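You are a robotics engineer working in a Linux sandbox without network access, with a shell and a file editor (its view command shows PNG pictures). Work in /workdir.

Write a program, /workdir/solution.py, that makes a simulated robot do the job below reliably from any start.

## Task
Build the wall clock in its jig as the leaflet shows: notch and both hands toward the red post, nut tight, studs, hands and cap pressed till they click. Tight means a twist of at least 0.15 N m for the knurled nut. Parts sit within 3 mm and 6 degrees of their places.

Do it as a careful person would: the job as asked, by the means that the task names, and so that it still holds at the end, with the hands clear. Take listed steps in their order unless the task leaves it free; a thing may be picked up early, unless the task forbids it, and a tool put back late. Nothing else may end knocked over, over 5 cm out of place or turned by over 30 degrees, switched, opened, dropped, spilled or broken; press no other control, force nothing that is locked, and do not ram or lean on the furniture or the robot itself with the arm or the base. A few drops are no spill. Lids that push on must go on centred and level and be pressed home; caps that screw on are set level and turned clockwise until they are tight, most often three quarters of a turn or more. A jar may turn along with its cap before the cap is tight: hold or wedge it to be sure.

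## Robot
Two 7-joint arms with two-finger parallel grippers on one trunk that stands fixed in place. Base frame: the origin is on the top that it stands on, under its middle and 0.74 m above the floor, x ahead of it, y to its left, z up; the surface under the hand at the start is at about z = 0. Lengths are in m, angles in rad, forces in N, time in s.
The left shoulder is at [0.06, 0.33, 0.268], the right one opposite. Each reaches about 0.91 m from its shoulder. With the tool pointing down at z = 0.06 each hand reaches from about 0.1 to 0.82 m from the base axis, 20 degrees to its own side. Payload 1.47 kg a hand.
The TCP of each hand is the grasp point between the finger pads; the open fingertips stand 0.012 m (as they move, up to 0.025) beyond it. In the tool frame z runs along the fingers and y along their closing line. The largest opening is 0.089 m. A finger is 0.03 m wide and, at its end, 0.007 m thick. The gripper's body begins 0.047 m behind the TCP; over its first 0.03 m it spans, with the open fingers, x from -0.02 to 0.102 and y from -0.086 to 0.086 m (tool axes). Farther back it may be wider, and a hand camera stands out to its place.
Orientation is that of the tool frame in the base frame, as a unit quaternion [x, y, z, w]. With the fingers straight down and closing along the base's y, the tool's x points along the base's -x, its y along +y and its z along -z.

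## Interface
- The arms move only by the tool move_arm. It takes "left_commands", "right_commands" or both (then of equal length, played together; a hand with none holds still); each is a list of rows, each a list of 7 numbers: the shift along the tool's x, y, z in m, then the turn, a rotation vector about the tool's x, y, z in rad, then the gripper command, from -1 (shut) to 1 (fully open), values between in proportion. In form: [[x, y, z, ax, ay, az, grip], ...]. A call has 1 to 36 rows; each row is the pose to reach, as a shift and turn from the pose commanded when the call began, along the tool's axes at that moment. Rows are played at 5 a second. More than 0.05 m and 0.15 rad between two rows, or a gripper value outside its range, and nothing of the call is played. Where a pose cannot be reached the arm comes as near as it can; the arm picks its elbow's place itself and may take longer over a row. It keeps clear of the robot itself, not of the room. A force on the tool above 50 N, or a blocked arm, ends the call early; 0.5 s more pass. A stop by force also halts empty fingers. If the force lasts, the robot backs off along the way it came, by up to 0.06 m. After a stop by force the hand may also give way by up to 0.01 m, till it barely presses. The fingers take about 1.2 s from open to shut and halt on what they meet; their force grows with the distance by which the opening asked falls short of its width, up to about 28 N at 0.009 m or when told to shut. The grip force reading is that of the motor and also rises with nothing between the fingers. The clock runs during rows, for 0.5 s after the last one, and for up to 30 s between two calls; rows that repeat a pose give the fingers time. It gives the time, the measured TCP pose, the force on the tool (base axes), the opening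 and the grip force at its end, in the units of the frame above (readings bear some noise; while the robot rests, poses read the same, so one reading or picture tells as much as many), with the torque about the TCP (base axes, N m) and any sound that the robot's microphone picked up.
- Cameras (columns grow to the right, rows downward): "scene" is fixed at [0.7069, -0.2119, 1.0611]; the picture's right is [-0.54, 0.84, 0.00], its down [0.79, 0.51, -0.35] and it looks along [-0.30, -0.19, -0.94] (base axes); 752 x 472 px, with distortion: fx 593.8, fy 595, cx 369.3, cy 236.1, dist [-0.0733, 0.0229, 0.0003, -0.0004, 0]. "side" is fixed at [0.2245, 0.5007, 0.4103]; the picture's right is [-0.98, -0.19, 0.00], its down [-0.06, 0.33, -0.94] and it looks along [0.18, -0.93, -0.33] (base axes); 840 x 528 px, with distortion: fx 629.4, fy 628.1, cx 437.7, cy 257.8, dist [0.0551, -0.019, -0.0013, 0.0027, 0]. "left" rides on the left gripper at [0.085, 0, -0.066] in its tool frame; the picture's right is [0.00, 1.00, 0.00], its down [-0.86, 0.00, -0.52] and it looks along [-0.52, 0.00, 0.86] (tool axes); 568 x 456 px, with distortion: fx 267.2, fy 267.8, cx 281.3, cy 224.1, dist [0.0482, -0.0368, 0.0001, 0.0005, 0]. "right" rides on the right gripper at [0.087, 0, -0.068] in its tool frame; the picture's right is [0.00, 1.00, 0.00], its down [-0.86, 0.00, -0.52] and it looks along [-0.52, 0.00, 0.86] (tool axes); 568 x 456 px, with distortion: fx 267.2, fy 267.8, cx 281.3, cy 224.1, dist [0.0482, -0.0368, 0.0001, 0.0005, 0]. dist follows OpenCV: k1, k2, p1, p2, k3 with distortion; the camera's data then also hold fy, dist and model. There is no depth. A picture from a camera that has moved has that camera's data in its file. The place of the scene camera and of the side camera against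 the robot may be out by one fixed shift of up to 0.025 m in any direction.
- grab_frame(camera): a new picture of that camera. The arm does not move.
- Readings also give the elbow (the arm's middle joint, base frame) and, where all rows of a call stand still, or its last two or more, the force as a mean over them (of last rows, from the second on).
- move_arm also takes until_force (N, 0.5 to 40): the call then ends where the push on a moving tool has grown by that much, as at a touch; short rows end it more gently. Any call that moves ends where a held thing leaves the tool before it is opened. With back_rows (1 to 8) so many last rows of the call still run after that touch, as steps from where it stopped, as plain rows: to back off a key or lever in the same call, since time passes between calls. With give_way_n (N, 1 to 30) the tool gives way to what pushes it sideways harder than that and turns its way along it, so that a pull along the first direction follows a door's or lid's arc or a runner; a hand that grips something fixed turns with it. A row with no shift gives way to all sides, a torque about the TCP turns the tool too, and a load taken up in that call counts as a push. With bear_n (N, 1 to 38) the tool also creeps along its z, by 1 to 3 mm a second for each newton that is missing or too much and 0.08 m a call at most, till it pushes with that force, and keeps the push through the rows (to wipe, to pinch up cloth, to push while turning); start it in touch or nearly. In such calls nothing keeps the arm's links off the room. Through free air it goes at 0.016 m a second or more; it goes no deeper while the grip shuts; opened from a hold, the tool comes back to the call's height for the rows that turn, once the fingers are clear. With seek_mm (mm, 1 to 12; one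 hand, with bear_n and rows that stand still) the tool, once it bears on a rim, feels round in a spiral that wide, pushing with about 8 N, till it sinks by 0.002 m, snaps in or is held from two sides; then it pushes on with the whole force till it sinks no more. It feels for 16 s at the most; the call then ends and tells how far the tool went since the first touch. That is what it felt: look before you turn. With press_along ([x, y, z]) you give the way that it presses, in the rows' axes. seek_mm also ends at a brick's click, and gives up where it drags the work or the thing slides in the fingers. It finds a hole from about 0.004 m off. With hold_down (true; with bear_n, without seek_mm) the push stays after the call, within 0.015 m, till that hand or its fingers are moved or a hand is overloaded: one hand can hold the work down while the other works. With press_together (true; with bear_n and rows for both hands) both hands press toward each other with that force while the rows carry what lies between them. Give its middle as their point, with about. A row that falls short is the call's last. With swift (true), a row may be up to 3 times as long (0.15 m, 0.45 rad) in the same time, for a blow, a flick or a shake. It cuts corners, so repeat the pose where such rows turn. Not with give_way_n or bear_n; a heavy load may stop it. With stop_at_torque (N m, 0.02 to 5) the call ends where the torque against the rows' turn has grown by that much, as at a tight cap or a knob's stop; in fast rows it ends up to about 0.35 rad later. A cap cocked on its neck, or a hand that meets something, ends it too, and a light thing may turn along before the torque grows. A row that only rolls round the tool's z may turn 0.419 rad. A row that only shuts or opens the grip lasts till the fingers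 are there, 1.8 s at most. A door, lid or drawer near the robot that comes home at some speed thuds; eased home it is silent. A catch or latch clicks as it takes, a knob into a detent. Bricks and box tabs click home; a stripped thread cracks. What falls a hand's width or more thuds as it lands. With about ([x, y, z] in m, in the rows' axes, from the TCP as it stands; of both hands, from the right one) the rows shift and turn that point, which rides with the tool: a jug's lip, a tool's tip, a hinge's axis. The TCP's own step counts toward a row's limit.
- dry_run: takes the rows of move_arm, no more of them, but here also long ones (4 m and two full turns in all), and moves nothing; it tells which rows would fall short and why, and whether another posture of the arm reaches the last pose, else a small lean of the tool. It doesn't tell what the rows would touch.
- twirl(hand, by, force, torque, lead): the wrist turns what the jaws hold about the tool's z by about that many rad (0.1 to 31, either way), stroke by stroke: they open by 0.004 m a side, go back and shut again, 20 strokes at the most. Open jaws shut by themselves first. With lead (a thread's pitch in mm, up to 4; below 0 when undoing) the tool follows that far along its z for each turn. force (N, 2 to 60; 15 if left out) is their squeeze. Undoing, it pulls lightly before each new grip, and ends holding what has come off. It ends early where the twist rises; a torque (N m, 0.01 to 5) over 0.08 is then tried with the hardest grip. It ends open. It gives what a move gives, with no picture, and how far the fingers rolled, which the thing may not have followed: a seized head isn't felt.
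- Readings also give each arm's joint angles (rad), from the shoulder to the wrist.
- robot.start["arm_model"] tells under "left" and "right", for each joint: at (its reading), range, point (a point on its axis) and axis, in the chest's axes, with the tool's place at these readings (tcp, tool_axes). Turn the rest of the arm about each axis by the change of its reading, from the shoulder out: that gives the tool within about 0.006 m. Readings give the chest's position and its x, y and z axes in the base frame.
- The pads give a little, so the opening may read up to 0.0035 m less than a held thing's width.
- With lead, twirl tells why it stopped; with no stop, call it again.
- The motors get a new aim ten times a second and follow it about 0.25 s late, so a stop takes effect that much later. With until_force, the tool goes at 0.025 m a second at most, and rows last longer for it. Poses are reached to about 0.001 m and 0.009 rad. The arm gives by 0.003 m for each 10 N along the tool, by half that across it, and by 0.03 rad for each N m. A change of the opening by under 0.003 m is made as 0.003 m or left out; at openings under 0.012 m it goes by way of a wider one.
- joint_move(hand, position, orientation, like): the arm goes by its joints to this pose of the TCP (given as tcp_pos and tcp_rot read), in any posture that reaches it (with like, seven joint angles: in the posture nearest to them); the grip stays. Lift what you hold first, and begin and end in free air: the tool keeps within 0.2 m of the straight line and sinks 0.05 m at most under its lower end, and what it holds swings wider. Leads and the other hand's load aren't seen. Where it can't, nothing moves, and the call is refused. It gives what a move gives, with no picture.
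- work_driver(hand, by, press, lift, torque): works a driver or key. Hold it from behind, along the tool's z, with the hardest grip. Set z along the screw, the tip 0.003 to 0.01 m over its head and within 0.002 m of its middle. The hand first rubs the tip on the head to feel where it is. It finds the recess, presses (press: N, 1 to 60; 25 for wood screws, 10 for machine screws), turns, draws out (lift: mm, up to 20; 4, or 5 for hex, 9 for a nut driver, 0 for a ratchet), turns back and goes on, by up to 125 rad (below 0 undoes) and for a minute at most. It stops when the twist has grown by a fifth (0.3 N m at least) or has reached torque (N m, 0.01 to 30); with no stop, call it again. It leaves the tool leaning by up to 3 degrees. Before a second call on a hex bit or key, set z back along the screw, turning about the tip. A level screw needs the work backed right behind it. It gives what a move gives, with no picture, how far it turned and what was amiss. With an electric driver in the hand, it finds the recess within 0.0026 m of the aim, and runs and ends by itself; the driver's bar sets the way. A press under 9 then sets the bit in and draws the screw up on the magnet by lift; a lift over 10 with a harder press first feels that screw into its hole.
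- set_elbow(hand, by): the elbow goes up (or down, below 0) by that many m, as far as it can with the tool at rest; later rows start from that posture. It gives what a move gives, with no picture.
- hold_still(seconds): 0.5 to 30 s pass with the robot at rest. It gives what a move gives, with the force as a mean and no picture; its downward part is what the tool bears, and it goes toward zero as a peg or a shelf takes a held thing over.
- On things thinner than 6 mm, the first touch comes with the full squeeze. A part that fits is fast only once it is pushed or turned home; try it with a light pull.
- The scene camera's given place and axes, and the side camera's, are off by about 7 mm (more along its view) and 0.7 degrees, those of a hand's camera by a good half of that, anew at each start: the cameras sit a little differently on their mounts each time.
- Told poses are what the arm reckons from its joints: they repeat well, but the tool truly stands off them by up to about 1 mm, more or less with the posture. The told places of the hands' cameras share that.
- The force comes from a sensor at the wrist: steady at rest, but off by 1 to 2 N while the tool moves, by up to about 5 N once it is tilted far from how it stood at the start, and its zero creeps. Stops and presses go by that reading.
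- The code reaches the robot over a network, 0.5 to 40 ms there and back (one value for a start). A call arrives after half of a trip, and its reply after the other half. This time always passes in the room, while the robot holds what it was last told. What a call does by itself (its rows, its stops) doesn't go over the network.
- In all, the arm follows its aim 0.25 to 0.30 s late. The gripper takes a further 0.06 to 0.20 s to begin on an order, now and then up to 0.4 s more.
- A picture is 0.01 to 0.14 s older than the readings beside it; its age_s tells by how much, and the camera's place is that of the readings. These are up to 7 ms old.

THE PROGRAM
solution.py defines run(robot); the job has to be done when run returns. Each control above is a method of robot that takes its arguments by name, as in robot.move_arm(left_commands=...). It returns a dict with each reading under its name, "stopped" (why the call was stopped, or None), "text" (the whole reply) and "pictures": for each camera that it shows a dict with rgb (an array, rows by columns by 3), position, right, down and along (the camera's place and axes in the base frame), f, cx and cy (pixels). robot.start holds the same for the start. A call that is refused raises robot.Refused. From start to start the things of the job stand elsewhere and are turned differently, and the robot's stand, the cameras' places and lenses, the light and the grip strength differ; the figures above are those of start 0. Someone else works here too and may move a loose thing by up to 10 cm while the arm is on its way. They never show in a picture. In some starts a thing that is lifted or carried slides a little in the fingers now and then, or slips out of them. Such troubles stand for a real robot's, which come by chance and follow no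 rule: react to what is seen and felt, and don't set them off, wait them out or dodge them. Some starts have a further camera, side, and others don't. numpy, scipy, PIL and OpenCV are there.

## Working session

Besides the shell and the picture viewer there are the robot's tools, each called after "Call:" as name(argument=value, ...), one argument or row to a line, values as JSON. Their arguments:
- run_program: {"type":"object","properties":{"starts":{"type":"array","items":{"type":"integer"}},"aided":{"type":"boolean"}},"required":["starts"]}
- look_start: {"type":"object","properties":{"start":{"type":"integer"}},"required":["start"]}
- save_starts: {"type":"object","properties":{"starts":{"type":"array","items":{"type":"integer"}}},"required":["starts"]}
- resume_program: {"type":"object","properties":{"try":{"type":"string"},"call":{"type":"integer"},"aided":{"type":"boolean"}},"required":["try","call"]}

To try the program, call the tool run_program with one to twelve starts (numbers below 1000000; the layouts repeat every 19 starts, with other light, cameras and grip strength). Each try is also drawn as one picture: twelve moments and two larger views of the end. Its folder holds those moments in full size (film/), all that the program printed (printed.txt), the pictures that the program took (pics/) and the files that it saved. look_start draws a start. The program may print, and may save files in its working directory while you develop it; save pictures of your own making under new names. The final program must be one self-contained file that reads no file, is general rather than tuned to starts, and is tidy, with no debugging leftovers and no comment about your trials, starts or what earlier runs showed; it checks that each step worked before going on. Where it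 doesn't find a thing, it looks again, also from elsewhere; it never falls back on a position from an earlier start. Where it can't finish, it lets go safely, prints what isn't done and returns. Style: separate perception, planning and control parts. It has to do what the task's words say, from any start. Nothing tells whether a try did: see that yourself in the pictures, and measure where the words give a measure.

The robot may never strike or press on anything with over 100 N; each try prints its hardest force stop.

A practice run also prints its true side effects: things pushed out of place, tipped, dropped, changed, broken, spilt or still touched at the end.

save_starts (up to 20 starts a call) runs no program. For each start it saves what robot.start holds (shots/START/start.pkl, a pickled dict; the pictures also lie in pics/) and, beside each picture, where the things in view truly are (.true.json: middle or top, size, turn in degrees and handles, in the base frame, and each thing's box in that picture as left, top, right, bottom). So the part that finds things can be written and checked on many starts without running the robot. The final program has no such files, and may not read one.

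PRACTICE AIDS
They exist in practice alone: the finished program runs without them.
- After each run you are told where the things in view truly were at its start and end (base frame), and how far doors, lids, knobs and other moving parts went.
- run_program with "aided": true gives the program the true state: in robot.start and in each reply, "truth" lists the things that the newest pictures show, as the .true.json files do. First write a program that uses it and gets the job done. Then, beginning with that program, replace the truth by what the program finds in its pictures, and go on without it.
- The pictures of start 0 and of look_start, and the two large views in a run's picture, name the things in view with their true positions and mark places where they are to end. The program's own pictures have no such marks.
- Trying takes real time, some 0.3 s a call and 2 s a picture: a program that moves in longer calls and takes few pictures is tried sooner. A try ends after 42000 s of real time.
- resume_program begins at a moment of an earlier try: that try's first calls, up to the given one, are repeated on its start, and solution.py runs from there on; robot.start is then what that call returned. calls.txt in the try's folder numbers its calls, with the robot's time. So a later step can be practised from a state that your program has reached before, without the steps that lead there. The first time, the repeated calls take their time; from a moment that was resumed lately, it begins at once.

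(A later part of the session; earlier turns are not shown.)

```bash
cd /workdir && cat src/50_job.py
```

```text
# ======================================================================================================================
# The job
# ======================================================================================================================

def find_jig(arms, pictures):
    """A first guess at the jig's pose. Where it doesn't show, the hands go up, turn and look again."""
    for _ in range(5):
        found = []
        for camera, picture in pictures.items():
            view = View(picture, tool=arms[camera].pose if camera in arms else None)
            score, pose = search([view], JIG_MARKS, (-0.1, -0.85), (0.9, 0.85), np.arange(36) * np.pi / 18)[0]
            found.append((score + 0.2 * (camera in arms and score > 0.6), pose, view))
        score, pose, view = max(found, key=lambda result: result[0])
        log('jig', score, pose[:2, 3], np.degrees(yaw_of(pose)))  #DBG
        if score > 0.6:
            turns = np.radians(np.arange(-9, 10))
            return search([view], JIG_MARKS, (-0.02, -0.02), (0.02, 0.02), turns, pose, 0.002)[0][1]
        for arm in arms.values():
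            outward = np.sign(arm.kinematics.shoulder[1])
            arm.move(turned(shifted(arm.aim, 0.03 * Z), arm.aim[:3, 3], 0.6 * outward * Z), until_force=8)
            arm.wait()
        pictures = {camera: arms["left"].picture(camera) for camera in pictures}
    raise Trouble("the jig was not found")


def park(idle, working, bench):
    """Takes the idle arm out of the way and enters it on the bench's map."""
    shoulder = idle.kinematics.shoulder
    centres, radii = working.kinematics.balls(working.posture, gripper_balls(FULL_OPENING)[-12:])
    bench.other_arm = [Ball(centre, radius + 0.02) for centre, radius in zip(centres[0], radii)]
    bench.other_arm.append(Box.spanning(bench.jig, (0.41, -2, 0), (1, 2, 2)))  # the jig's turn is not yet well known
    poses = [hand_down(shoulder * (1, 1, 0) + 0.21 * heading(yaw) + 0.55 * Z, yaw + np.pi + turn)
             for yaw in np.radians(np.arange(-90, 91, 10)) for turn in (-0.8, 0.0, 0.8)]
    gaps = np.array([np.linalg.norm(pose[:3, 3] - place(bench.jig, (0, -0.25, 0.3))) for pose in poses])
    Rig(idle, bench).go([[pose] for pose in poses], 0.02, 3 * np.maximum(0.65 - gaps, 0))
    centres, radii = idle.kinematics.balls(idle.posture, np.array([(0, 0, z, 0.11) for z in (-0.05, -0.15, -0.25)]))
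    bench.other_arm = [Ball(*ball) for ball in zip(centres[0], radii)] + [Column(shoulder, 0.1, 0, 0.37)]
    working.reply = idle.reply


class Job:
    """The steps of the leaflet. Each raises Trouble if it has not worked, and may then be tried again."""

    HOVER = SHAFT_TIP + 0.022  # height of a part's underside while it is lined up with the shaft
    TIGHT = 0.22  # N m
    ATTEMPTS = 11

    def __init__(self, robot):
        self.robot = robot
        self.arm = self.bench = self.rig = self.scout = None
        self.due = None  # the part that is on its way to the shaft
        self.pinch = self.on_stand = None  # how the face was taken, and how it lay then
        self.entry = None  # the hole into which the level hand has last set a stud
        self.faults = []

    def steps(self):
        return [("finding the jig and the parts", self.get_bearings),
                ("making room", self.make_room),
                ("measuring the shaft", lambda: self.scout.sight_shaft(MOVEMENT_TOP + 0.003)),
                ("the hanger", lambda: self.mount_flat(HANGER)),
                ("the rubber washer", lambda: self.mount_flat(RUBBER)),
                ("the clock face", self.mount_face),
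                ("the brass washer", lambda: self.mount_flat(BRASS)),
                ("putting the nut on", lambda: self.lay_on(NUT)),
                ("tightening the nut", self.tighten_nut),
                *[(f"hour stud {number}", partial(self.mount_stud, number)) for number in range(1, 5)],
                ("the hour hand", lambda: self.mount_hand(HOUR)),
                ("the minute hand", lambda: self.mount_hand(MINUTE)),
                ("the cap", self.mount_cap)]

    # Preparing

    def get_bearings(self):
        """Finds the jig, picks the arm that works, calibrates its camera and finds the other things."""
        if self.arm is None:
            arms = {side: Arm(self.robot, side) for side in ("left", "right")}
            self.bench = bench = Bench(find_jig(arms, self.robot.start["pictures"]))
            self.arm, idle = sorted(arms.values(), key=lambda arm: np.linalg.norm(arm.kinematics.shoulder - bench.jig[:3, 3]))
            self.rig = Rig(self.arm, bench)
            self.scout = Scout(self.rig)
            _watch_over(self)  #DBG
            park(idle, self.arm, bench)
            self.arm.set_opening(0.03)
        self.scout.take_stock(self.scout.calibrate())

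    def make_room(self):
        """Moves the loose parts away that the hand would run into, or that the mounted face would cover."""
        bench = self.bench
        pinch = self.choose_pinch()
        passes = [(tool, Pinch.OPENING) for tool in pinch.chain(bench.face, bench.face_seat)]
        passes += [(grasp.tool, grasp.width + grasp.gap) for part, pose in bench.waiting.items()
                   for grasp in part_grasps(part, pose, bench.things(part))[:2]]
        bench.reserve(passes)
        tries = {}
        for _ in range(30):
            items = [item for item in bench.loose if bench.in_the_way(item) and tries.get(item, 0) < 6]
            if not items:
                return
            item = min(items, key=lambda item: tries.get(item, 0))
            tries[item] = tries.get(item, 0) + 1
            try:
                if self.still_there(item) and bench.in_the_way(item):
                    self.lay_aside(item)
            except Trouble:
                log('TROUBLE making room')  #DBG
                self.recover()

    def choose_pinch(self):
        """The best way to take the face to the jig. If there is none, the face is first turned on its stand."""
        rig, bench = self.rig, self.bench

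        def rate(chains):
            return rig.rate(chains, 0.002, Pinch.OPENING, bench.room() + bench.things(bench.face) + bench.other_arm)[0]

        pinches = [Pinch(angle, side) for angle in np.radians(np.arange(20, 341, 5)) for side in (1, -1)]
        reachable = np.isfinite(rate([pinch.ending(bench.face_seat) for pinch in pinches]))
        pinches = [pinches[index] for index in np.flatnonzero(reachable)]
        for _ in range(4):
            self.scout.measure_face()
            chains = [pinch.chain(bench.face, bench.face_seat) for pinch in pinches]
            costs = rate(chains)
            if np.isfinite(costs).any():
                costs += [2.0 * bench.crowding(chain, Pinch.OPENING) for chain in chains]
                log('pinch', np.degrees(pinches[np.argmin(costs)].angle), pinches[np.argmin(costs)].side, np.sort(costs)[:5])  #DBG
                return pinches[np.argmin(costs)]
            turns = np.radians([20, -20, 30, -30, 40, -40, 55, -55, 75, -75, 110, -110, 150, -150])
            counts = np.array([np.isfinite(rate([pinch.chain(bench.face @ flat_pose(0, 0, turn), bench.face_seat)
                                                 for pinch in pinches])).sum() for turn in turns])
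            log('turn', counts)  #DBG
            if not counts.any():
                break
            self.turn_face([np.clip(turns[index], -1, 1) for index in np.argsort(np.abs(turns) - counts) if counts[index]])
        raise Trouble("the arm cannot take the face by its rim")

    def turn_face(self, angles):
        """Turns the face on its stand, with a finger in its notch, by one of these angles, earlier ones first."""
        arm, face = self.arm, self.bench.face
        arm.set_opening(0.05)
        ways = list(itertools.product(angles, (1, -1), (0, np.pi), (0.0, 0.3, -0.3)))
        chains = [[notch_hook(face, share * angle, height, *way) for share, height in ((0, 0.02), (0.5, 0.007), (1, 0.007))]
                  for angle, *way in ways]
        bias = np.array([0.3 * angles.index(angle) + 8 * abs(lean) for angle, _, _, lean in ways])
        angle, *way = ways[self.rig.reach(chains, "the notch of the face", margin=0.002, bias=bias)]
        arm.move(notch_hook(face, 0, 0.004, *way), until_force=5)
        if arm.move(notch_hook(face, 0, -0.007, *way), stride=0.002, until_force=3):
            arm.play([notch_hook(face, share * angle, -0.007, *way) for share in np.linspace(0, 1, 18)[1:]])
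        arm.shift(0.035 * Z)

    # Loose parts

    def still_there(self, item):
        """Measures a loose part; if it has gone, finds it again and tells that it had."""
        if self.scout.confirm(item):
            return True
        self.scout.look_for(item.body, item.centre)
        return False

    def take_item(self, item, grasps, margin, bias=0.0):
        """Takes a loose part in the best of the grasps and tells whether the arm could reach any."""
        rig, bench = self.rig, self.bench
        approached = rig.approach(grasps, item, margin, bias)
        if approached is None:
            return False
        index, views = approached
        pose, mismatch = relocate_item(views, item, rig.screens() + bench.neighbours(item)) or (item.pose, 0.0)
        log('relocate', mm((pose - item.pose)[:3, 3]), np.degrees(turn_of(pose @ inverse(item.pose))), mismatch)  #DBG
        _tell(rig, item.body, pose)  #DBG
        if mismatch > 1.5 * MISMATCH_LIMIT:
            raise Trouble(f"the {item.body.name} has moved")
        try:
            rig.take(grasps[index].following(item.pose, pose), item.body, pose)
        finally:
            if rig.has_taken:
                bench.loose.remove(item)
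        return True

    def lay_aside(self, item):
        """Puts a loose part down at an open spot, in the way in which it has to be taken to be mounted."""
        bench = self.bench
        solids = bench.obstacles(item) + self.arm.planner.no_hand_zone
        grasps = [grasp for gap in (0.008, 0.004, 0.002) for grasp in shifting_grasps(item, bench.level_under(item), gap, solids)]
        if self.take_item(item, grasps, 0.0, 0.6 * righting_costs(grasps, item.body, item.pose)):
            self.put_away()
        else:
            item.pose = self.rig.drag(item.body, item.pose, item)

    def put_away(self):
        """Sets what the hand holds down at an open spot, turned toward the way in which it can be mounted."""
        rig, bench, thing, held = self.rig, self.bench, self.rig.load.thing, self.rig.load.held
        rig.rise(0.06)
        spots = bench.free_spots(rig.load_pose[:3, 3], self.arm.kinematics.shoulder)[:40:4]
        ways = setting_down(thing, held)
        options = [(flat_pose(*spot[:2], yaw) @ tool, rank + 0.1 * order) for order, spot in enumerate(spots) for yaw in ALL_ROUND[::2]
                   for rank, (_, tool) in enumerate(ways)]
        tools, bias = map(np.array, zip(*options))
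        if isinstance(thing, Body):
            later = rig.rate([regrasp(thing, tool @ held).chain() for tool in tools], 0.0, thing.width + 0.011)[0]
            bench.loose.append(Item(thing, rig.set_down(tools, bias=np.minimum(later, 12) + bias)))
        else:
            pose = rig.set_down(tools, bias=bias)
            rig.rise(0.06)
            self.scout.look_for(thing, pose[:3, 3])

    def fetch(self, body):
        """Gets a loose part into the hand, in a grasp in which it can be mounted."""
        bench = self.bench
        for _ in range(5):
            if not any(item.body is body for item in bench.loose):
                self.scout.look_for(body)
            item = max((item for item in bench.loose if item.body is body), key=bench.readiness)
            item.attempts += 1
            if not self.still_there(item):
                continue
            if self.take_item(item, mounting_grasps(item, bench.level_under(item)), 0.002):
                self.rig.rise(0.06)
                return
            self.lay_aside(item)
        raise Trouble(f"no {body.name} could be taken")

    # Parts that go on the shaft

    def take_part(self, part):
        """Gets a flat part into the hand, and tells whether it can be mounted in that grasp."""
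        rig, bench = self.rig, self.bench
        if part not in bench.waiting:
            self.scout.look_for(part)
        guess = bench.waiting[part]
        astray = bool(np.abs(guess - bench.board @ flat_pose(*part.slot, RIDGE_TOP))[:3, 3].max() > 0.003)
        grasps = [] if on_its_rim(guess) else part_grasps(part, guess, bench.obstacles(part), astray)
        later = np.array([min(rig.rate(self.shaft_chains(part, inverse(grasp.tool) @ guess)[::3], 0.0, grasp.width)[0]) for grasp in grasps])
        if astray:
            grasps += makeshift_grasps(part, guess, bench.obstacles(part))
            later = np.pad(later, (0, len(grasps) - len(later)), constant_values=np.inf)
        costs = np.minimum(later, 20 + righting_costs(grasps, part, guess) if astray else np.inf)
        approached = None if astray and len(rig.misses) > 2 else rig.approach(grasps, part, -0.001, costs)
        if approached is None:
            if astray:
                rig.dropped = part, bench.waiting.pop(part)[:3, 3]
                rig.drag(part, guess)
            raise Trouble(f"the fingers cannot get at the {part.name}")
        index, views = approached
        views = [view for view in views if not (on_its_rim(guess) or bench.face_hides(guess[:3, 3], view))]
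        spreads = (0.003, 0.003, 0.001, 1e-6, 1e-6, 0.04 if part.blade else 1e-6)
        pose, support = fit_outline(views, part_outline(part, guess[2, 2] < 0), guess, (), spreads, 7)
        log('part', part.name, mm(place(inverse(guess), pose[:3, 3])), np.degrees(yaw_of(inverse(guess) @ pose)), support, 'lean', np.degrees(np.arccos(-grasps[index].tool[2, 2])), 'cost', grasps[index].cost, later[index])  #DBG
        _tell(rig, part, pose)  #DBG
        if views and support < (0.4 if astray else 0.5):
            rig.rise(guess[2, 3] + 0.08)
            self.scout.track(part)
            raise Trouble(f"the {part.name} has moved")
        if bench.dial is None:
            self.scout.align_scene_camera()
        try:
            rig.take(grasps[index].following(guess, pose), part, pose, (grasps[index].width - 0.0025) * (part is RUBBER))
        finally:
            if rig.has_taken:
                del bench.waiting[part]
        rig.rise(max(0.07, guess[2, 3] + 0.045))
        return np.isfinite(later[index])

    def shaft_chains(self, part, held):
        """The ways for the tool to bring a part, held like this, down over the shaft."""
        return [[self.bench.shaft @ flat_pose(0, 0, turn, z) @ inverse(held) for z in (self.HOVER, SHAFT_TIP + 0.008)]
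                for turn in ([0.0] if part.blade else ALL_ROUND)]

    def thread(self, part):
        """Lowers the part in the hand over the shaft, and gives the wrist's reading from before it touched."""
        rig, bench = self.rig, self.bench
        turn = ALL_ROUND[rig.reach(self.shaft_chains(part, rig.load.held), "the shaft", margin=0.002)]
< truncated lines 272-384 >
    def take_face(self):
        """Takes the face off its stand by the rim and brings it over the shaft."""
        rig, arm, bench = self.rig, self.arm, self.bench
        self.pinch, self.on_stand = self.choose_pinch(), bench.face
        self.scout.align_scene_camera()
        arm.set_opening(Pinch.OPENING)
        chain = self.pinch.chain(bench.face, bench.face_seat)
        rig.reach([chain], "the rim of the face", margin=0.002, solids=bench.obstacles(bench.face))
        self.pinch_rim([self.pinch.scoop(bench.face, share) for share in np.linspace(0, 1, 13)])
        arm.move(chain[3], stride=0.012, swing=0.04)
        rig.check_load()
        arm.move(chain[5], stride=0.02, swing=0.06, about=rig.load.held[:3, 3])

    def retake_face(self):
        """Lifts a face that has come to rest short of its seat off the shaft again."""
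        rig, arm, bench, dial = self.rig, self.arm, self.bench, self.bench.dial
        arm.set_opening(Pinch.OPENING)
        before = self.pinch.tool(dial, depth=-0.012)
        chain = [shifted(before, 0.04 * Z), before, *self.pinch.ending(bench.face_seat)]
        rig.reach([chain], "the rim of the face", margin=0.002, solids=bench.obstacles(dial))
        arm.move(before, until_force=4)
        self.pinch_rim([self.pinch.tool(dial)])
        bench.face, bench.dial = self.on_stand, None
        arm.move(self.pinch.tool(flat_pose(*dial[:2, 3], yaw_of(dial), Pinch.CARRY)), stride=0.004, about=rig.load.held[:3, 3])

    def pinch_rim(self, way):
        """Brings the open fingers round the rim of the face by way of these poses, and shuts them on it."""
        arm, start = self.arm, self.arm.aim
        arm.move(way[0], stride=0.003, until_force=4)
        if np.linalg.norm((arm.pose - way[0])[:3, 3]) > 0.005:
            arm.move(start)
            raise Trouble("the fingers ran into the rim of the face")
        arm.play(way)
        arm.set_opening(0)
        arm.wait(0.5)
        if not 0.002 < arm.opening < 0.008:
            arm.set_opening(Pinch.OPENING)
            arm.play(way[::-1])
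            arm.move(start)
            raise Trouble("the fingers missed the rim of the face")
        arm.lost_load = False
        held = inverse(self.pinch.tool(make_pose(FACE_THICKNESS * Z)))
        self.rig.load = Load(FACE, held, arm.opening, self.pinch.scoop(self.on_stand, 1))

    def lay_face(self):
        """Lowers the face in the hand over the shaft and the red post."""
        rig, arm, bench = self.rig, self.arm, self.bench
        rig.check_load()
        self.scout.sight_held_face()
        post = (RED_POST_TOP + 0.001, RED_POST[0], NOTCH_HALF_WIDTH - RED_POST_RADIUS)
        search = HoleSearch(shaft_barriers(FACE.hole, FACE.seat) + [post], (0.0008, 0.0008, 0.007), 0.0115)
        rig.insert(bench.face_seat, search, SHAFT_TIP + 0.004, force=1.5, tries=12, on_retry=self.scout.sight_held_face)
        rig.release()
        arm.move(arm.aim @ make_pose(-0.026 * Z), stride=0.005)
        arm.shift(0.07 * Z)
        bench.seat_face()

    def check_face(self):
        if not self.scout.sees_face_seated():
            raise Trouble("the face does not lie on its seat")

    def straddle_nut(self):
        """Brings the open fingers round the nut, just above the face; twirling lets the hand drift."""
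        arm, point = self.arm, self.bench.shaft[:3, 3] + (self.bench.dial[2, 3] + 0.003) * Z
        if arm.opening < NUT_BODY.width + 0.008:
            arm.set_opening(NUT_BODY.width + 0.012)
        tool = fingers_at(point, yaw_of(arm.pose))
        if np.linalg.norm((arm.pose - tool)[:3, 3]) > 0.01:
            tools = [fingers_at(point, yaw) for yaw in ALL_ROUND]
            chains = [[shifted(tool, 0.04 * Z), shifted(tool, 0.002 * Z)] for tool in tools]
            tool = tools[self.rig.reach(chains, "the nut", margin=0.001)]
        arm.move(tool, until_force=5)

    def tighten_nut(self):
        """Runs the nut down until the twist rises, and tries it once more with the wrist."""
        arm = self.arm
        self.lay_on(NUT)
        for _ in range(12):
            self.straddle_nut()
            arm.call("twirl", None, hand=arm.side, by=9, torque=self.TIGHT)
            if arm.reply["stopped"] and "twist" in arm.reply["stopped"]:
                arm.set_opening(0)
                arm.wait(0.5)
                gripped = abs(arm.opening - NUT_BODY.width) < 0.004
                before = arm.pose  #DBG
                twist = arm.line(arm.aim @ make_pose(turn=0.25 * Z), swing=0.015)
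                stopped = arm.play(twist, stop_at_torque=0.19)["stopped"]
                log('nut check', gripped, stopped, np.degrees(turn_of(inverse(before) @ arm.pose)), arm.reading('wrist_torque'))  #DBG
                arm.set_opening(NUT_BODY.width + 0.01)
                if gripped and stopped:
                    self.check_on_shaft(NUT)
                    self.check_face()
                    return
        self.check_on_shaft(NUT)
        raise Trouble("the nut did not get tight")

    def mount_hand(self, part):
        """A hand is pressed home while the fingers keep it straight; if it slides in them, it is pressed from above."""

        def aim():
            self.arm.shift(-0.001 * Z)
            self.aim_hand(part)

        self.lay_on(part)
        if not self.has_clicked:
            self.straighten(part)
            self.press_on_shaft(part, 0.008, yaw_of(self.bench.shaft) + np.array([0, np.pi]), aim)
        if abs(self.check_on_shaft(part)) > SKEW_LIMIT:
            self.faults.append(f"the {part.name} does not point to the red post")

    def mount_cap(self):
        self.lay_on(CAP)
        self.press_on_shaft(CAP, 0.0, yaw_of(self.arm.aim) + ALL_ROUND)
        self.check_on_shaft(CAP)

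    def press_on_shaft(self, part, opening, yaws, on_touch=None):
        self.rig.rise(SHAFT_TIP + 0.015)
        top = self.bench.shaft[:3, 3] + (part.seat + part.height + 0.001) * Z
        tools = [hand_down(top + fingertip(opening) * Z, yaw) for yaw in yaws]
        if not self.click(f"the {part.name}", tools, opening, top, on_touch=on_touch):
            self.write_off(part)

    @property
    def has_clicked(self):
        """Whether a click has been heard since the latest part was taken."""
        return self.arm.snaps > self.rig.snaps_at_take

    def click(self, name, tools, opening, point, share=0.0, on_touch=None):
        """Presses a part until it clicks, unless it has clicked on its way in. Tells whether the fingers met it."""
        for more in (1.0, 1.2, 1.35):
            if not self.has_clicked and not self.rig.press_home(tools, opening, point, more * share, on_touch):
                return False
        if not self.has_clicked:
            self.faults.append(f"{name} did not click")
            log('UNCLICKED', name)  #DBG
        return True

    # Studs. They lie on their sides, so a level hand sets them in; it reaches only some holes, and a hand
    # from above takes them on from there.

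    def mount_stud(self, count):
        """Gets the studs in the face up to this count."""
        bench = self.bench
        if len(bench.studs) < count:
            self.enter_stud()
        else:
            self.check_stud()
        if bench.studs[-1] == self.entry and count < 4:
            self.move_stud()
        self.press_stud(bench.studs[-1])
        self.rig.view(); _tell(self.rig, STUD_BODY, bench.hole(bench.studs[-1]))  #DBG

    def enter_stud(self):
        """Sets a loose stud into the open hole that a level hand reaches best."""
        rig, bench = self.rig, self.bench
        self.fetch(STUD_BODY)
        held = rig.load.held
        rig.load.held = held @ flat_pose(0, 0, np.pi * (held[2, 0] > 0))
        rig.view(); _tell(rig, STUD_BODY, rig.load_pose)  #DBG
        ways = list(itertools.product(bench.open_holes, np.radians(np.arange(-60, 61, 12))))
        chains = [[bench.hole(*way) @ make_pose((back, 0, height)) @ inverse(rig.load.held)
                   for back, height in ((0.03, 0.022), (0, 0.02), (0, 0.004))] for way in ways]
        self.entry, turn = ways[rig.reach(chains, "a hole for a stud", margin=0.001, solids=bench.obstacles(spare=0.025))]
        dial, support = self.scout.measure_dial([rig.view()])
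        _tell(rig, STUD_BODY, rig.load_pose)  #DBG
        shift = place(dial, STUD_HOLES[self.entry]) - bench.hole(self.entry)[:3, 3] if support > 0.5 else np.zeros(3)
        self.arm.move(shifted(bench.hole(self.entry, turn), 0.017 * Z) @ inverse(rig.load.held))
        self.set_stud(self.entry, shifted(bench.hole(self.entry, turn), shift), 0.0006)

    def press_stud(self, index):
        """The studs lie beyond the posts that bear the face, so one finger holds it down while the other presses."""
        height, span = STUD_BODY.height + 0.0008, FULL_OPENING + FINGER_THICKNESS
        top = self.bench.hole(index) @ make_pose(height * Z)
        chords = [top @ flat_pose(0, 0, skew) @ make_pose(turn=-height / span * Y) for skew in (-0.44, 0.44)]
        tools = [chord @ hand_down((-FULL_OPENING / 2 - 0.001, 0, fingertip(FULL_OPENING)), side * np.pi / 2)
                 for chord in chords for side in (1, -1)]
        if not self.click(f"the stud at {3 * (4 - index)} o'clock", tools, FULL_OPENING, top[:3, 3], 0.52):
            raise Trouble("the fingers did not meet the stud")
        self.arm.set_opening(0.03)

    def set_stud(self, index, seat, spread):
        search = HoleSearch([(seat[2, 3] + STUD_PIN, 0.0, 0.0008)], (spread, spread, 0.0))
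        self.rig.insert(seat, search, seat[2, 3] + STUD_PIN + 0.003, doubt=STUD_PIN)
        self.rig.release()
        self.bench.studs.append(index)
        self.arm.shift(0.03 * Z)
        self.check_stud()

    def check_stud(self):
        """Makes sure by sight that the latest stud stands in its hole; if not, it has to be searched for."""
        bench = self.bench
        if not self.scout.sees_stud(bench.studs[-1]):
            self.rig.dropped = STUD_BODY, bench.hole(bench.studs.pop())[:3, 3]
            raise Trouble("a stud did not stay in its hole")

    def move_stud(self):
        """Takes the latest stud from above out of its hole and sets it into another."""
        rig, arm, bench = self.rig, self.arm, self.bench
        source, target = bench.studs[-1], bench.open_holes[0]
        pose, way = shifted(bench.hole(source), 0.001 * Z), (bench.hole(target) - bench.hole(source))[:3, 3]
        grasps = [Grasp(fingers_at(pose[:3, 3] + 0.002 * Z, yaw), STUD_BODY.width, 0.012, spare=None) for yaw in ALL_ROUND + yaw_of(pose)]
        arm.set_opening(grasps[0].width + grasps[0].gap)
        chains = [[grasp.back(0.04), shifted(grasp.back(0.045), way), shifted(grasp.back(0.001), way)] for grasp in grasps]
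        grasp = grasps[rig.reach(chains, "a stud in the face", margin=0.001)]
        rig.view(); _tell(rig, STUD_BODY, pose)  #DBG
        try:
            rig.take(grasp, STUD_BODY, pose)
        finally:
            if rig.has_taken:
                bench.studs.pop()
        rig.rise(SHAFT_TIP + 0.016)
        arm.shift(way)
        rig.check_load()
        self.set_stud(target, shifted(pose, way - 0.001 * Z), 0.0004)

    # The whole

    def retrieve(self, thing, point):
        """Finds what has been lost at a point; a part that was lost over the shaft may have fallen into place."""
        bench, part = self.bench, self.due
        if thing is BODIES.get(part, part) and np.linalg.norm((point - bench.shaft[:3, 3])[:2]) < 0.015:
            if part is FACE:
                bench.seat_face()
                return
            error, support = self.scout.measure_seated(part)
            if support > 0.55 and np.linalg.norm(error[:2, 3]) < 0.006 and error[2, 3] > -0.0012:
                bench.stack.append(part)
                return
        if isinstance(thing, Body):
            self.scout.missing.append(thing)
        if thing is not FACE:
            self.scout.look_for(thing, point)

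    def empty_hand(self):
        """Sets down what the hand holds: a flat part goes back to where it lay if it can, the rest to an open spot."""
        rig = self.rig
        for attempt in range(4):
            rig.rise(SHAFT_TIP + 0.025)
            if rig.load is None:
                return
            thing = rig.load.thing
            with suppress(Trouble):
                if thing is FACE:
                    rig.set_down([rig.load.origin])
                elif isinstance(thing, Body) or attempt > 0:
                    self.put_away()
                else:
                    self.bench.waiting[thing] = rig.set_down([rig.load.origin])
        if rig.load is not None:
            raise Trouble(f"the {rig.load.thing.name} could not be set down")

    def recover(self):
        """After a step has failed: puts down what the hand holds, lifts it clear and finds what has been dropped."""
        rig = self.rig
        self.empty_hand()
        if rig.dropped is not None:
            (thing, point), rig.dropped = rig.dropped, None
            log('DROPPED', thing.name, 'at', mm(place(inverse(self.bench.jig), point)))  #DBG
            self.arm.wait(2); self.arm.set_opening(0.03); rig.look_twice(point * (1, 1, 0) + 0.04 * Z, 0.24, (1.35, 1.1)); _tell(rig, thing, make_pose(point))  #DBG
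            self.retrieve(thing, point)

    def stand_clear(self):
        """Leaves the hand empty and well above the clock."""
        with suppress(Trouble, self.robot.Refused):
            self.empty_hand()
        if self.rig.load is not None:
            self.rig.let_go()
        self.rig.rise(0.2)

    def persist(self, step):
        """Tries a step until it works. If it never does, tells what went wrong last."""
        reason = None
        for _ in range(self.ATTEMPTS):
            try:
                if reason is not None and self.rig is not None:
                    self.recover()
                step()
                return None
            except Exception as trouble:  # whatever went wrong, the hand has to let go safely
                log('TROUBLE', trouble, '' if isinstance(trouble, Trouble) else traceback.format_exc())  #DBG
                if _LOG.get('strict'): raise  #DBG
                reason = str(trouble)
        return reason

    def build(self):
        """Does the steps in turn, and tells what is not done."""
        steps = self.steps()
        for number, (name, step) in enumerate(steps):
            if not _LOG.get('from', 0) <= number <= _LOG.get('to', 99): continue  #DBG
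            _save(self, number, name)  #DBG
            reason = self.persist(step)
            if reason is not None:
                self.faults += [f"{name}: {reason}"] + [later for later, _ in steps[number + 1:]]
                break
        if self.rig is not None:
            self.stand_clear()
        return self.faults


def run(robot):
    for shortfall in Job(robot).build():
        print("Not done:", shortfall)
```

Call:
run_program(
  starts=[295,296,297,298],
)

```text
start 295: the program ran to its end; ended at 1382 s after 882 calls; force stops 0; side effects: none; picture: runs/073_start295/film.png
truly, at the start (base frame, m): steel hanger middle [0.297, -0.101, 0.023], turned 19.0 degrees; rubber washer middle [0.357, -0.274, 0.024], turned 109.0 degrees; poured clock face middle [0.697, -0.592, 0.043], turned 160.0 degrees; brass washer middle [0.34, -0.225, 0.023], turned 109.0 degrees; knurled nut middle [0.576, -0.333, 0.005], turned -109.0 degrees; hour stud middle [0.52, -0.472, 0.016], turned 61.0 degrees; hour stud middle [0.536, -0.408, 0.016], turned 153.0 degrees; hour stud middle [0.231, -0.309, 0.006], turned -144.0 degrees; hour stud middle [0.521, -0.257, 0.006], turned -173.0 degrees; short hour hand middle [0.295, -0.268, 0.026], turned 19.0 degrees; long minute hand middle [0.255, -0.154, 0.026], turned 19.0 degrees; white cap middle [0.568, -0.472, 0.006], turned 41.0 degrees; clock movement middle [0.463, -0.428, 0.075], turned 135.0 degrees; parts board middle [0.32, -0.181, 0.011], turned 109.0 degrees; leaflet middle [0.278, -0.676, 0.133], turned 148.0 degrees
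truly, at the end (base frame, m): steel hanger middle [0.448, -0.443, 0.062], turned 135.0 degrees; rubber washer middle [0.463, -0.428, 0.064], turned 75.0 degrees; poured clock face middle [0.463, -0.427, 0.068], turned 135.0 degrees; brass washer middle [0.463, -0.428, 0.072], turned 75.0 degrees; knurled nut middle [0.463, -0.427, 0.078], turned -144.0 degrees; hour stud middle [0.406, -0.484, 0.074], turned 89.0 degrees; hour stud middle [0.406, -0.371, 0.074], turned 73.0 degrees; hour stud middle [0.519, -0.371, 0.074], turned 89.0 degrees; hour stud middle [0.519, -0.484, 0.074], turned 84.0 degrees; short hour hand middle [0.452, -0.439, 0.089], turned 135.0 degrees; long minute hand middle [0.445, -0.446, 0.096], turned 135.0 degrees; white cap middle [0.463, -0.427, 0.106], turned 18.0 degrees; clock movement middle [0.463, -0.427, 0.075], turned 135.0 degrees; leaflet middle [0.278, -0.676, 0.133], turned 148.0 degrees; parts board middle [0.32, -0.181, 0.011], turned 109.0 degrees; drying stand middle [0.697, -0.592, 0.02], turned 160.0 degrees

start 296: the program ran to its end; ended at 1273 s after 806 calls; force stops 0; side effects: none; picture: runs/073_start296/film.png
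truly, at the start (base frame, m): steel hanger middle [0.139, 0.2, 0.023], turned 131.0 degrees; rubber washer middle [0.278, 0.319, 0.024], turned -139.0 degrees; poured clock face middle [0.587, 0.592, 0.043], turned -113.0 degrees; brass washer middle [0.239, 0.285, 0.023], turned -139.0 degrees; knurled nut middle [0.566, 0.334, 0.005], turned -67.0 degrees; hour stud middle [0.036, 0.135, 0.006], turned -98.0 degrees; hour stud middle [0.32, 0.063, 0.006], turned 173.0 degrees; hour stud middle [0.482, 0.204, 0.006], turned -30.0 degrees; hour stud middle [0.384, 0.212, 0.006], turned 172.0 degrees; short hour hand middle [0.295, 0.259, 0.026], turned 131.0 degrees; long minute hand middle [0.204, 0.18, 0.026], turned 131.0 degrees; white cap middle [0.288, 0.479, 0.006], turned 161.0 degrees; clock movement middle [0.428, 0.393, 0.075], turned -135.0 degrees; leaflet middle [0.574, 0.118, 0.133], turned -136.0 degrees; parts board middle [0.206, 0.25, 0.011], turned -139.0 degrees; drying stand middle [0.587, 0.592, 0.02], turned -113.0 degrees
truly, at the end (base frame, m): steel hanger middle [0.442, 0.377, 0.062], turned -136.0 degrees; rubber washer middle [0.426, 0.393, 0.064], turned -18.0 degrees; poured clock face middle [0.427, 0.393, 0.068], turned -135.0 degrees; brass washer middle [0.427, 0.392, 0.072], turned 13.0 degrees; knurled nut middle [0.427, 0.393, 0.078], turned -78.0 degrees; hour stud middle [0.484, 0.336, 0.074], turned 105.0 degrees; hour stud middle [0.37, 0.336, 0.074], turned 104.0 degrees; hour stud middle [0.483, 0.45, 0.074], turned 84.0 degrees; hour stud middle [0.37, 0.449, 0.074], turned 92.0 degrees; short hour hand middle [0.439, 0.381, 0.089], turned -135.0 degrees; long minute hand middle [0.446, 0.374, 0.096], turned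 -135.0 degrees; white cap middle [0.427, 0.393, 0.106], turned 146.0 degrees; clock movement middle [0.427, 0.393, 0.075], turned -135.0 degrees; parts board middle [0.206, 0.25, 0.011], turned -139.0 degrees; leaflet middle [0.574, 0.118, 0.133], turned -136.0 degrees; drying stand middle [0.587, 0.592, 0.02], turned -113.0 degrees

start 297: the program ran to its end; ended at 1285 s after 833 calls; force stops 0; side effects: none; picture: runs/073_start297/film.png
truly, at the start (base frame, m): steel hanger middle [0.26, -0.146, 0.023], turned 45.0 degrees; rubber washer middle [0.389, -0.276, 0.024], turned 135.0 degrees; poured clock face middle [0.674, -0.614, 0.043], turned 169.0 degrees; brass washer middle [0.352, -0.239, 0.023], turned 135.0 degrees; knurled nut middle [0.297, -0.383, 0.005], turned -118.0 degrees; hour stud middle [0.185, -0.069, 0.006], turned 63.0 degrees; hour stud middle [0.176, -0.108, 0.006], turned 161.0 degrees; hour stud middle [0.261, -0.361, 0.006], turned -6.0 degrees; hour stud middle [0.451, -0.279, 0.006], turned -154.0 degrees; short hour hand middle [0.33, -0.297, 0.026], turned 45.0 degrees; long minute hand middle [0.245, -0.212, 0.026], turned 45.0 degrees; white cap middle [0.292, -0.111, 0.02], turned -104.0 degrees; leaflet middle [0.325, -0.64, 0.133], turned 132.0 degrees; parts board middle [0.315, -0.209, 0.011], turned 135.0 degrees; clock movement middle [0.499, -0.392, 0.075], turned 135.0 degrees
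truly, at the end (base frame, m): steel hanger middle [0.484, -0.408, 0.062], turned 135.0 degrees; rubber washer middle [0.499, -0.393, 0.064], turned 105.0 degrees; poured clock face middle [0.499, -0.393, 0.068], turned 135.0 degrees; brass washer middle [0.499, -0.393, 0.072], turned 104.0 degrees; knurled nut middle [0.499, -0.392, 0.078], turned 88.0 degrees; hour stud middle [0.556, -0.337, 0.074], turned 87.0 degrees; hour stud middle [0.443, -0.336, 0.074], turned 90.0 degrees; hour stud middle [0.556, -0.45, 0.074], turned 95.0 degrees; hour stud middle [0.442, -0.449, 0.074], turned 120.0 degrees; short hour hand middle [0.487, -0.404, 0.089], turned 135.0 degrees; long minute hand middle [0.48, -0.411, 0.096], turned 135.0 degrees; white cap middle [0.499, -0.392, 0.106], turned -150.0 degrees; clock movement middle [0.499, -0.392, 0.075], turned 135.0 degrees; parts board middle [0.315, -0.209, 0.011], turned 135.0 degrees; leaflet middle [0.325, -0.64, 0.133], turned 132.0 degrees; drying stand middle [0.674, -0.614, 0.02], turned 169.0 degrees

start 298: the program ran to its end; ended at 1396 s after 865 calls; force stops 0; side effects: none; picture: runs/073_start298/film.png
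truly, at the start (base frame, m): steel hanger middle [0.147, 0.015, 0.023], turned 129.0 degrees; rubber washer middle [0.289, 0.13, 0.024], turned -141.0 degrees; poured clock face middle [0.47, 0.443, 0.043], turned -129.0 degrees; brass washer middle [0.249, 0.097, 0.023], turned -141.0 degrees; knurled nut middle [0.4, 0.213, 0.015], turned 147.0 degrees; hour stud middle [0.297, 0.402, 0.006], turned 173.0 degrees; hour stud middle [0.261, 0.304, 0.006], turned 56.0 degrees; hour stud middle [0.375, 0.125, 0.008], turned -119.0 degrees; hour stud middle [0.106, -0.12, 0.006], turned -22.0 degrees; short hour hand middle [0.305, 0.069, 0.026], turned 129.0 degrees; long minute hand middle [0.211, -0.006, 0.026], turned 129.0 degrees; white cap middle [0.414, 0.256, 0.016], turned -124.0 degrees; leaflet middle [0.549, 0.028, 0.133], turned -132.0 degrees; clock movement middle [0.357, 0.251, 0.075], turned -135.0 degrees; parts board middle [0.215, 0.063, 0.011], turned -141.0 degrees
truly, at the end (base frame, m): steel hanger middle [0.372, 0.236, 0.062], turned -136.0 degrees; rubber washer middle [0.356, 0.252, 0.064], turned -105.0 degrees; poured clock face middle [0.357, 0.251, 0.068], turned -135.0 degrees; brass washer middle [0.357, 0.251, 0.072], turned -118.0 degrees; knurled nut middle [0.357, 0.251, 0.078], turned 100.0 degrees; hour stud middle [0.3, 0.308, 0.074], turned 43.0 degrees; hour stud middle [0.3, 0.194, 0.074], turned 42.0 degrees; hour stud middle [0.413, 0.308, 0.074], turned 1.0 degrees; hour stud middle [0.414, 0.195, 0.074], turned 26.0 degrees; short hour hand middle [0.368, 0.24, 0.089], turned -135.0 degrees; long minute hand middle [0.375, 0.233, 0.096], turned -135.0 degrees; white cap middle [0.357, 0.251, 0.106], turned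 -127.0 degrees; clock movement middle [0.357, 0.251, 0.075], turned -135.0 degrees; parts board middle [0.215, 0.063, 0.011], turned -141.0 degrees; drying stand middle [0.47, 0.443, 0.02], turned -129.0 degrees; leaflet middle [0.549, 0.028, 0.133], turned -132.0 degrees
```

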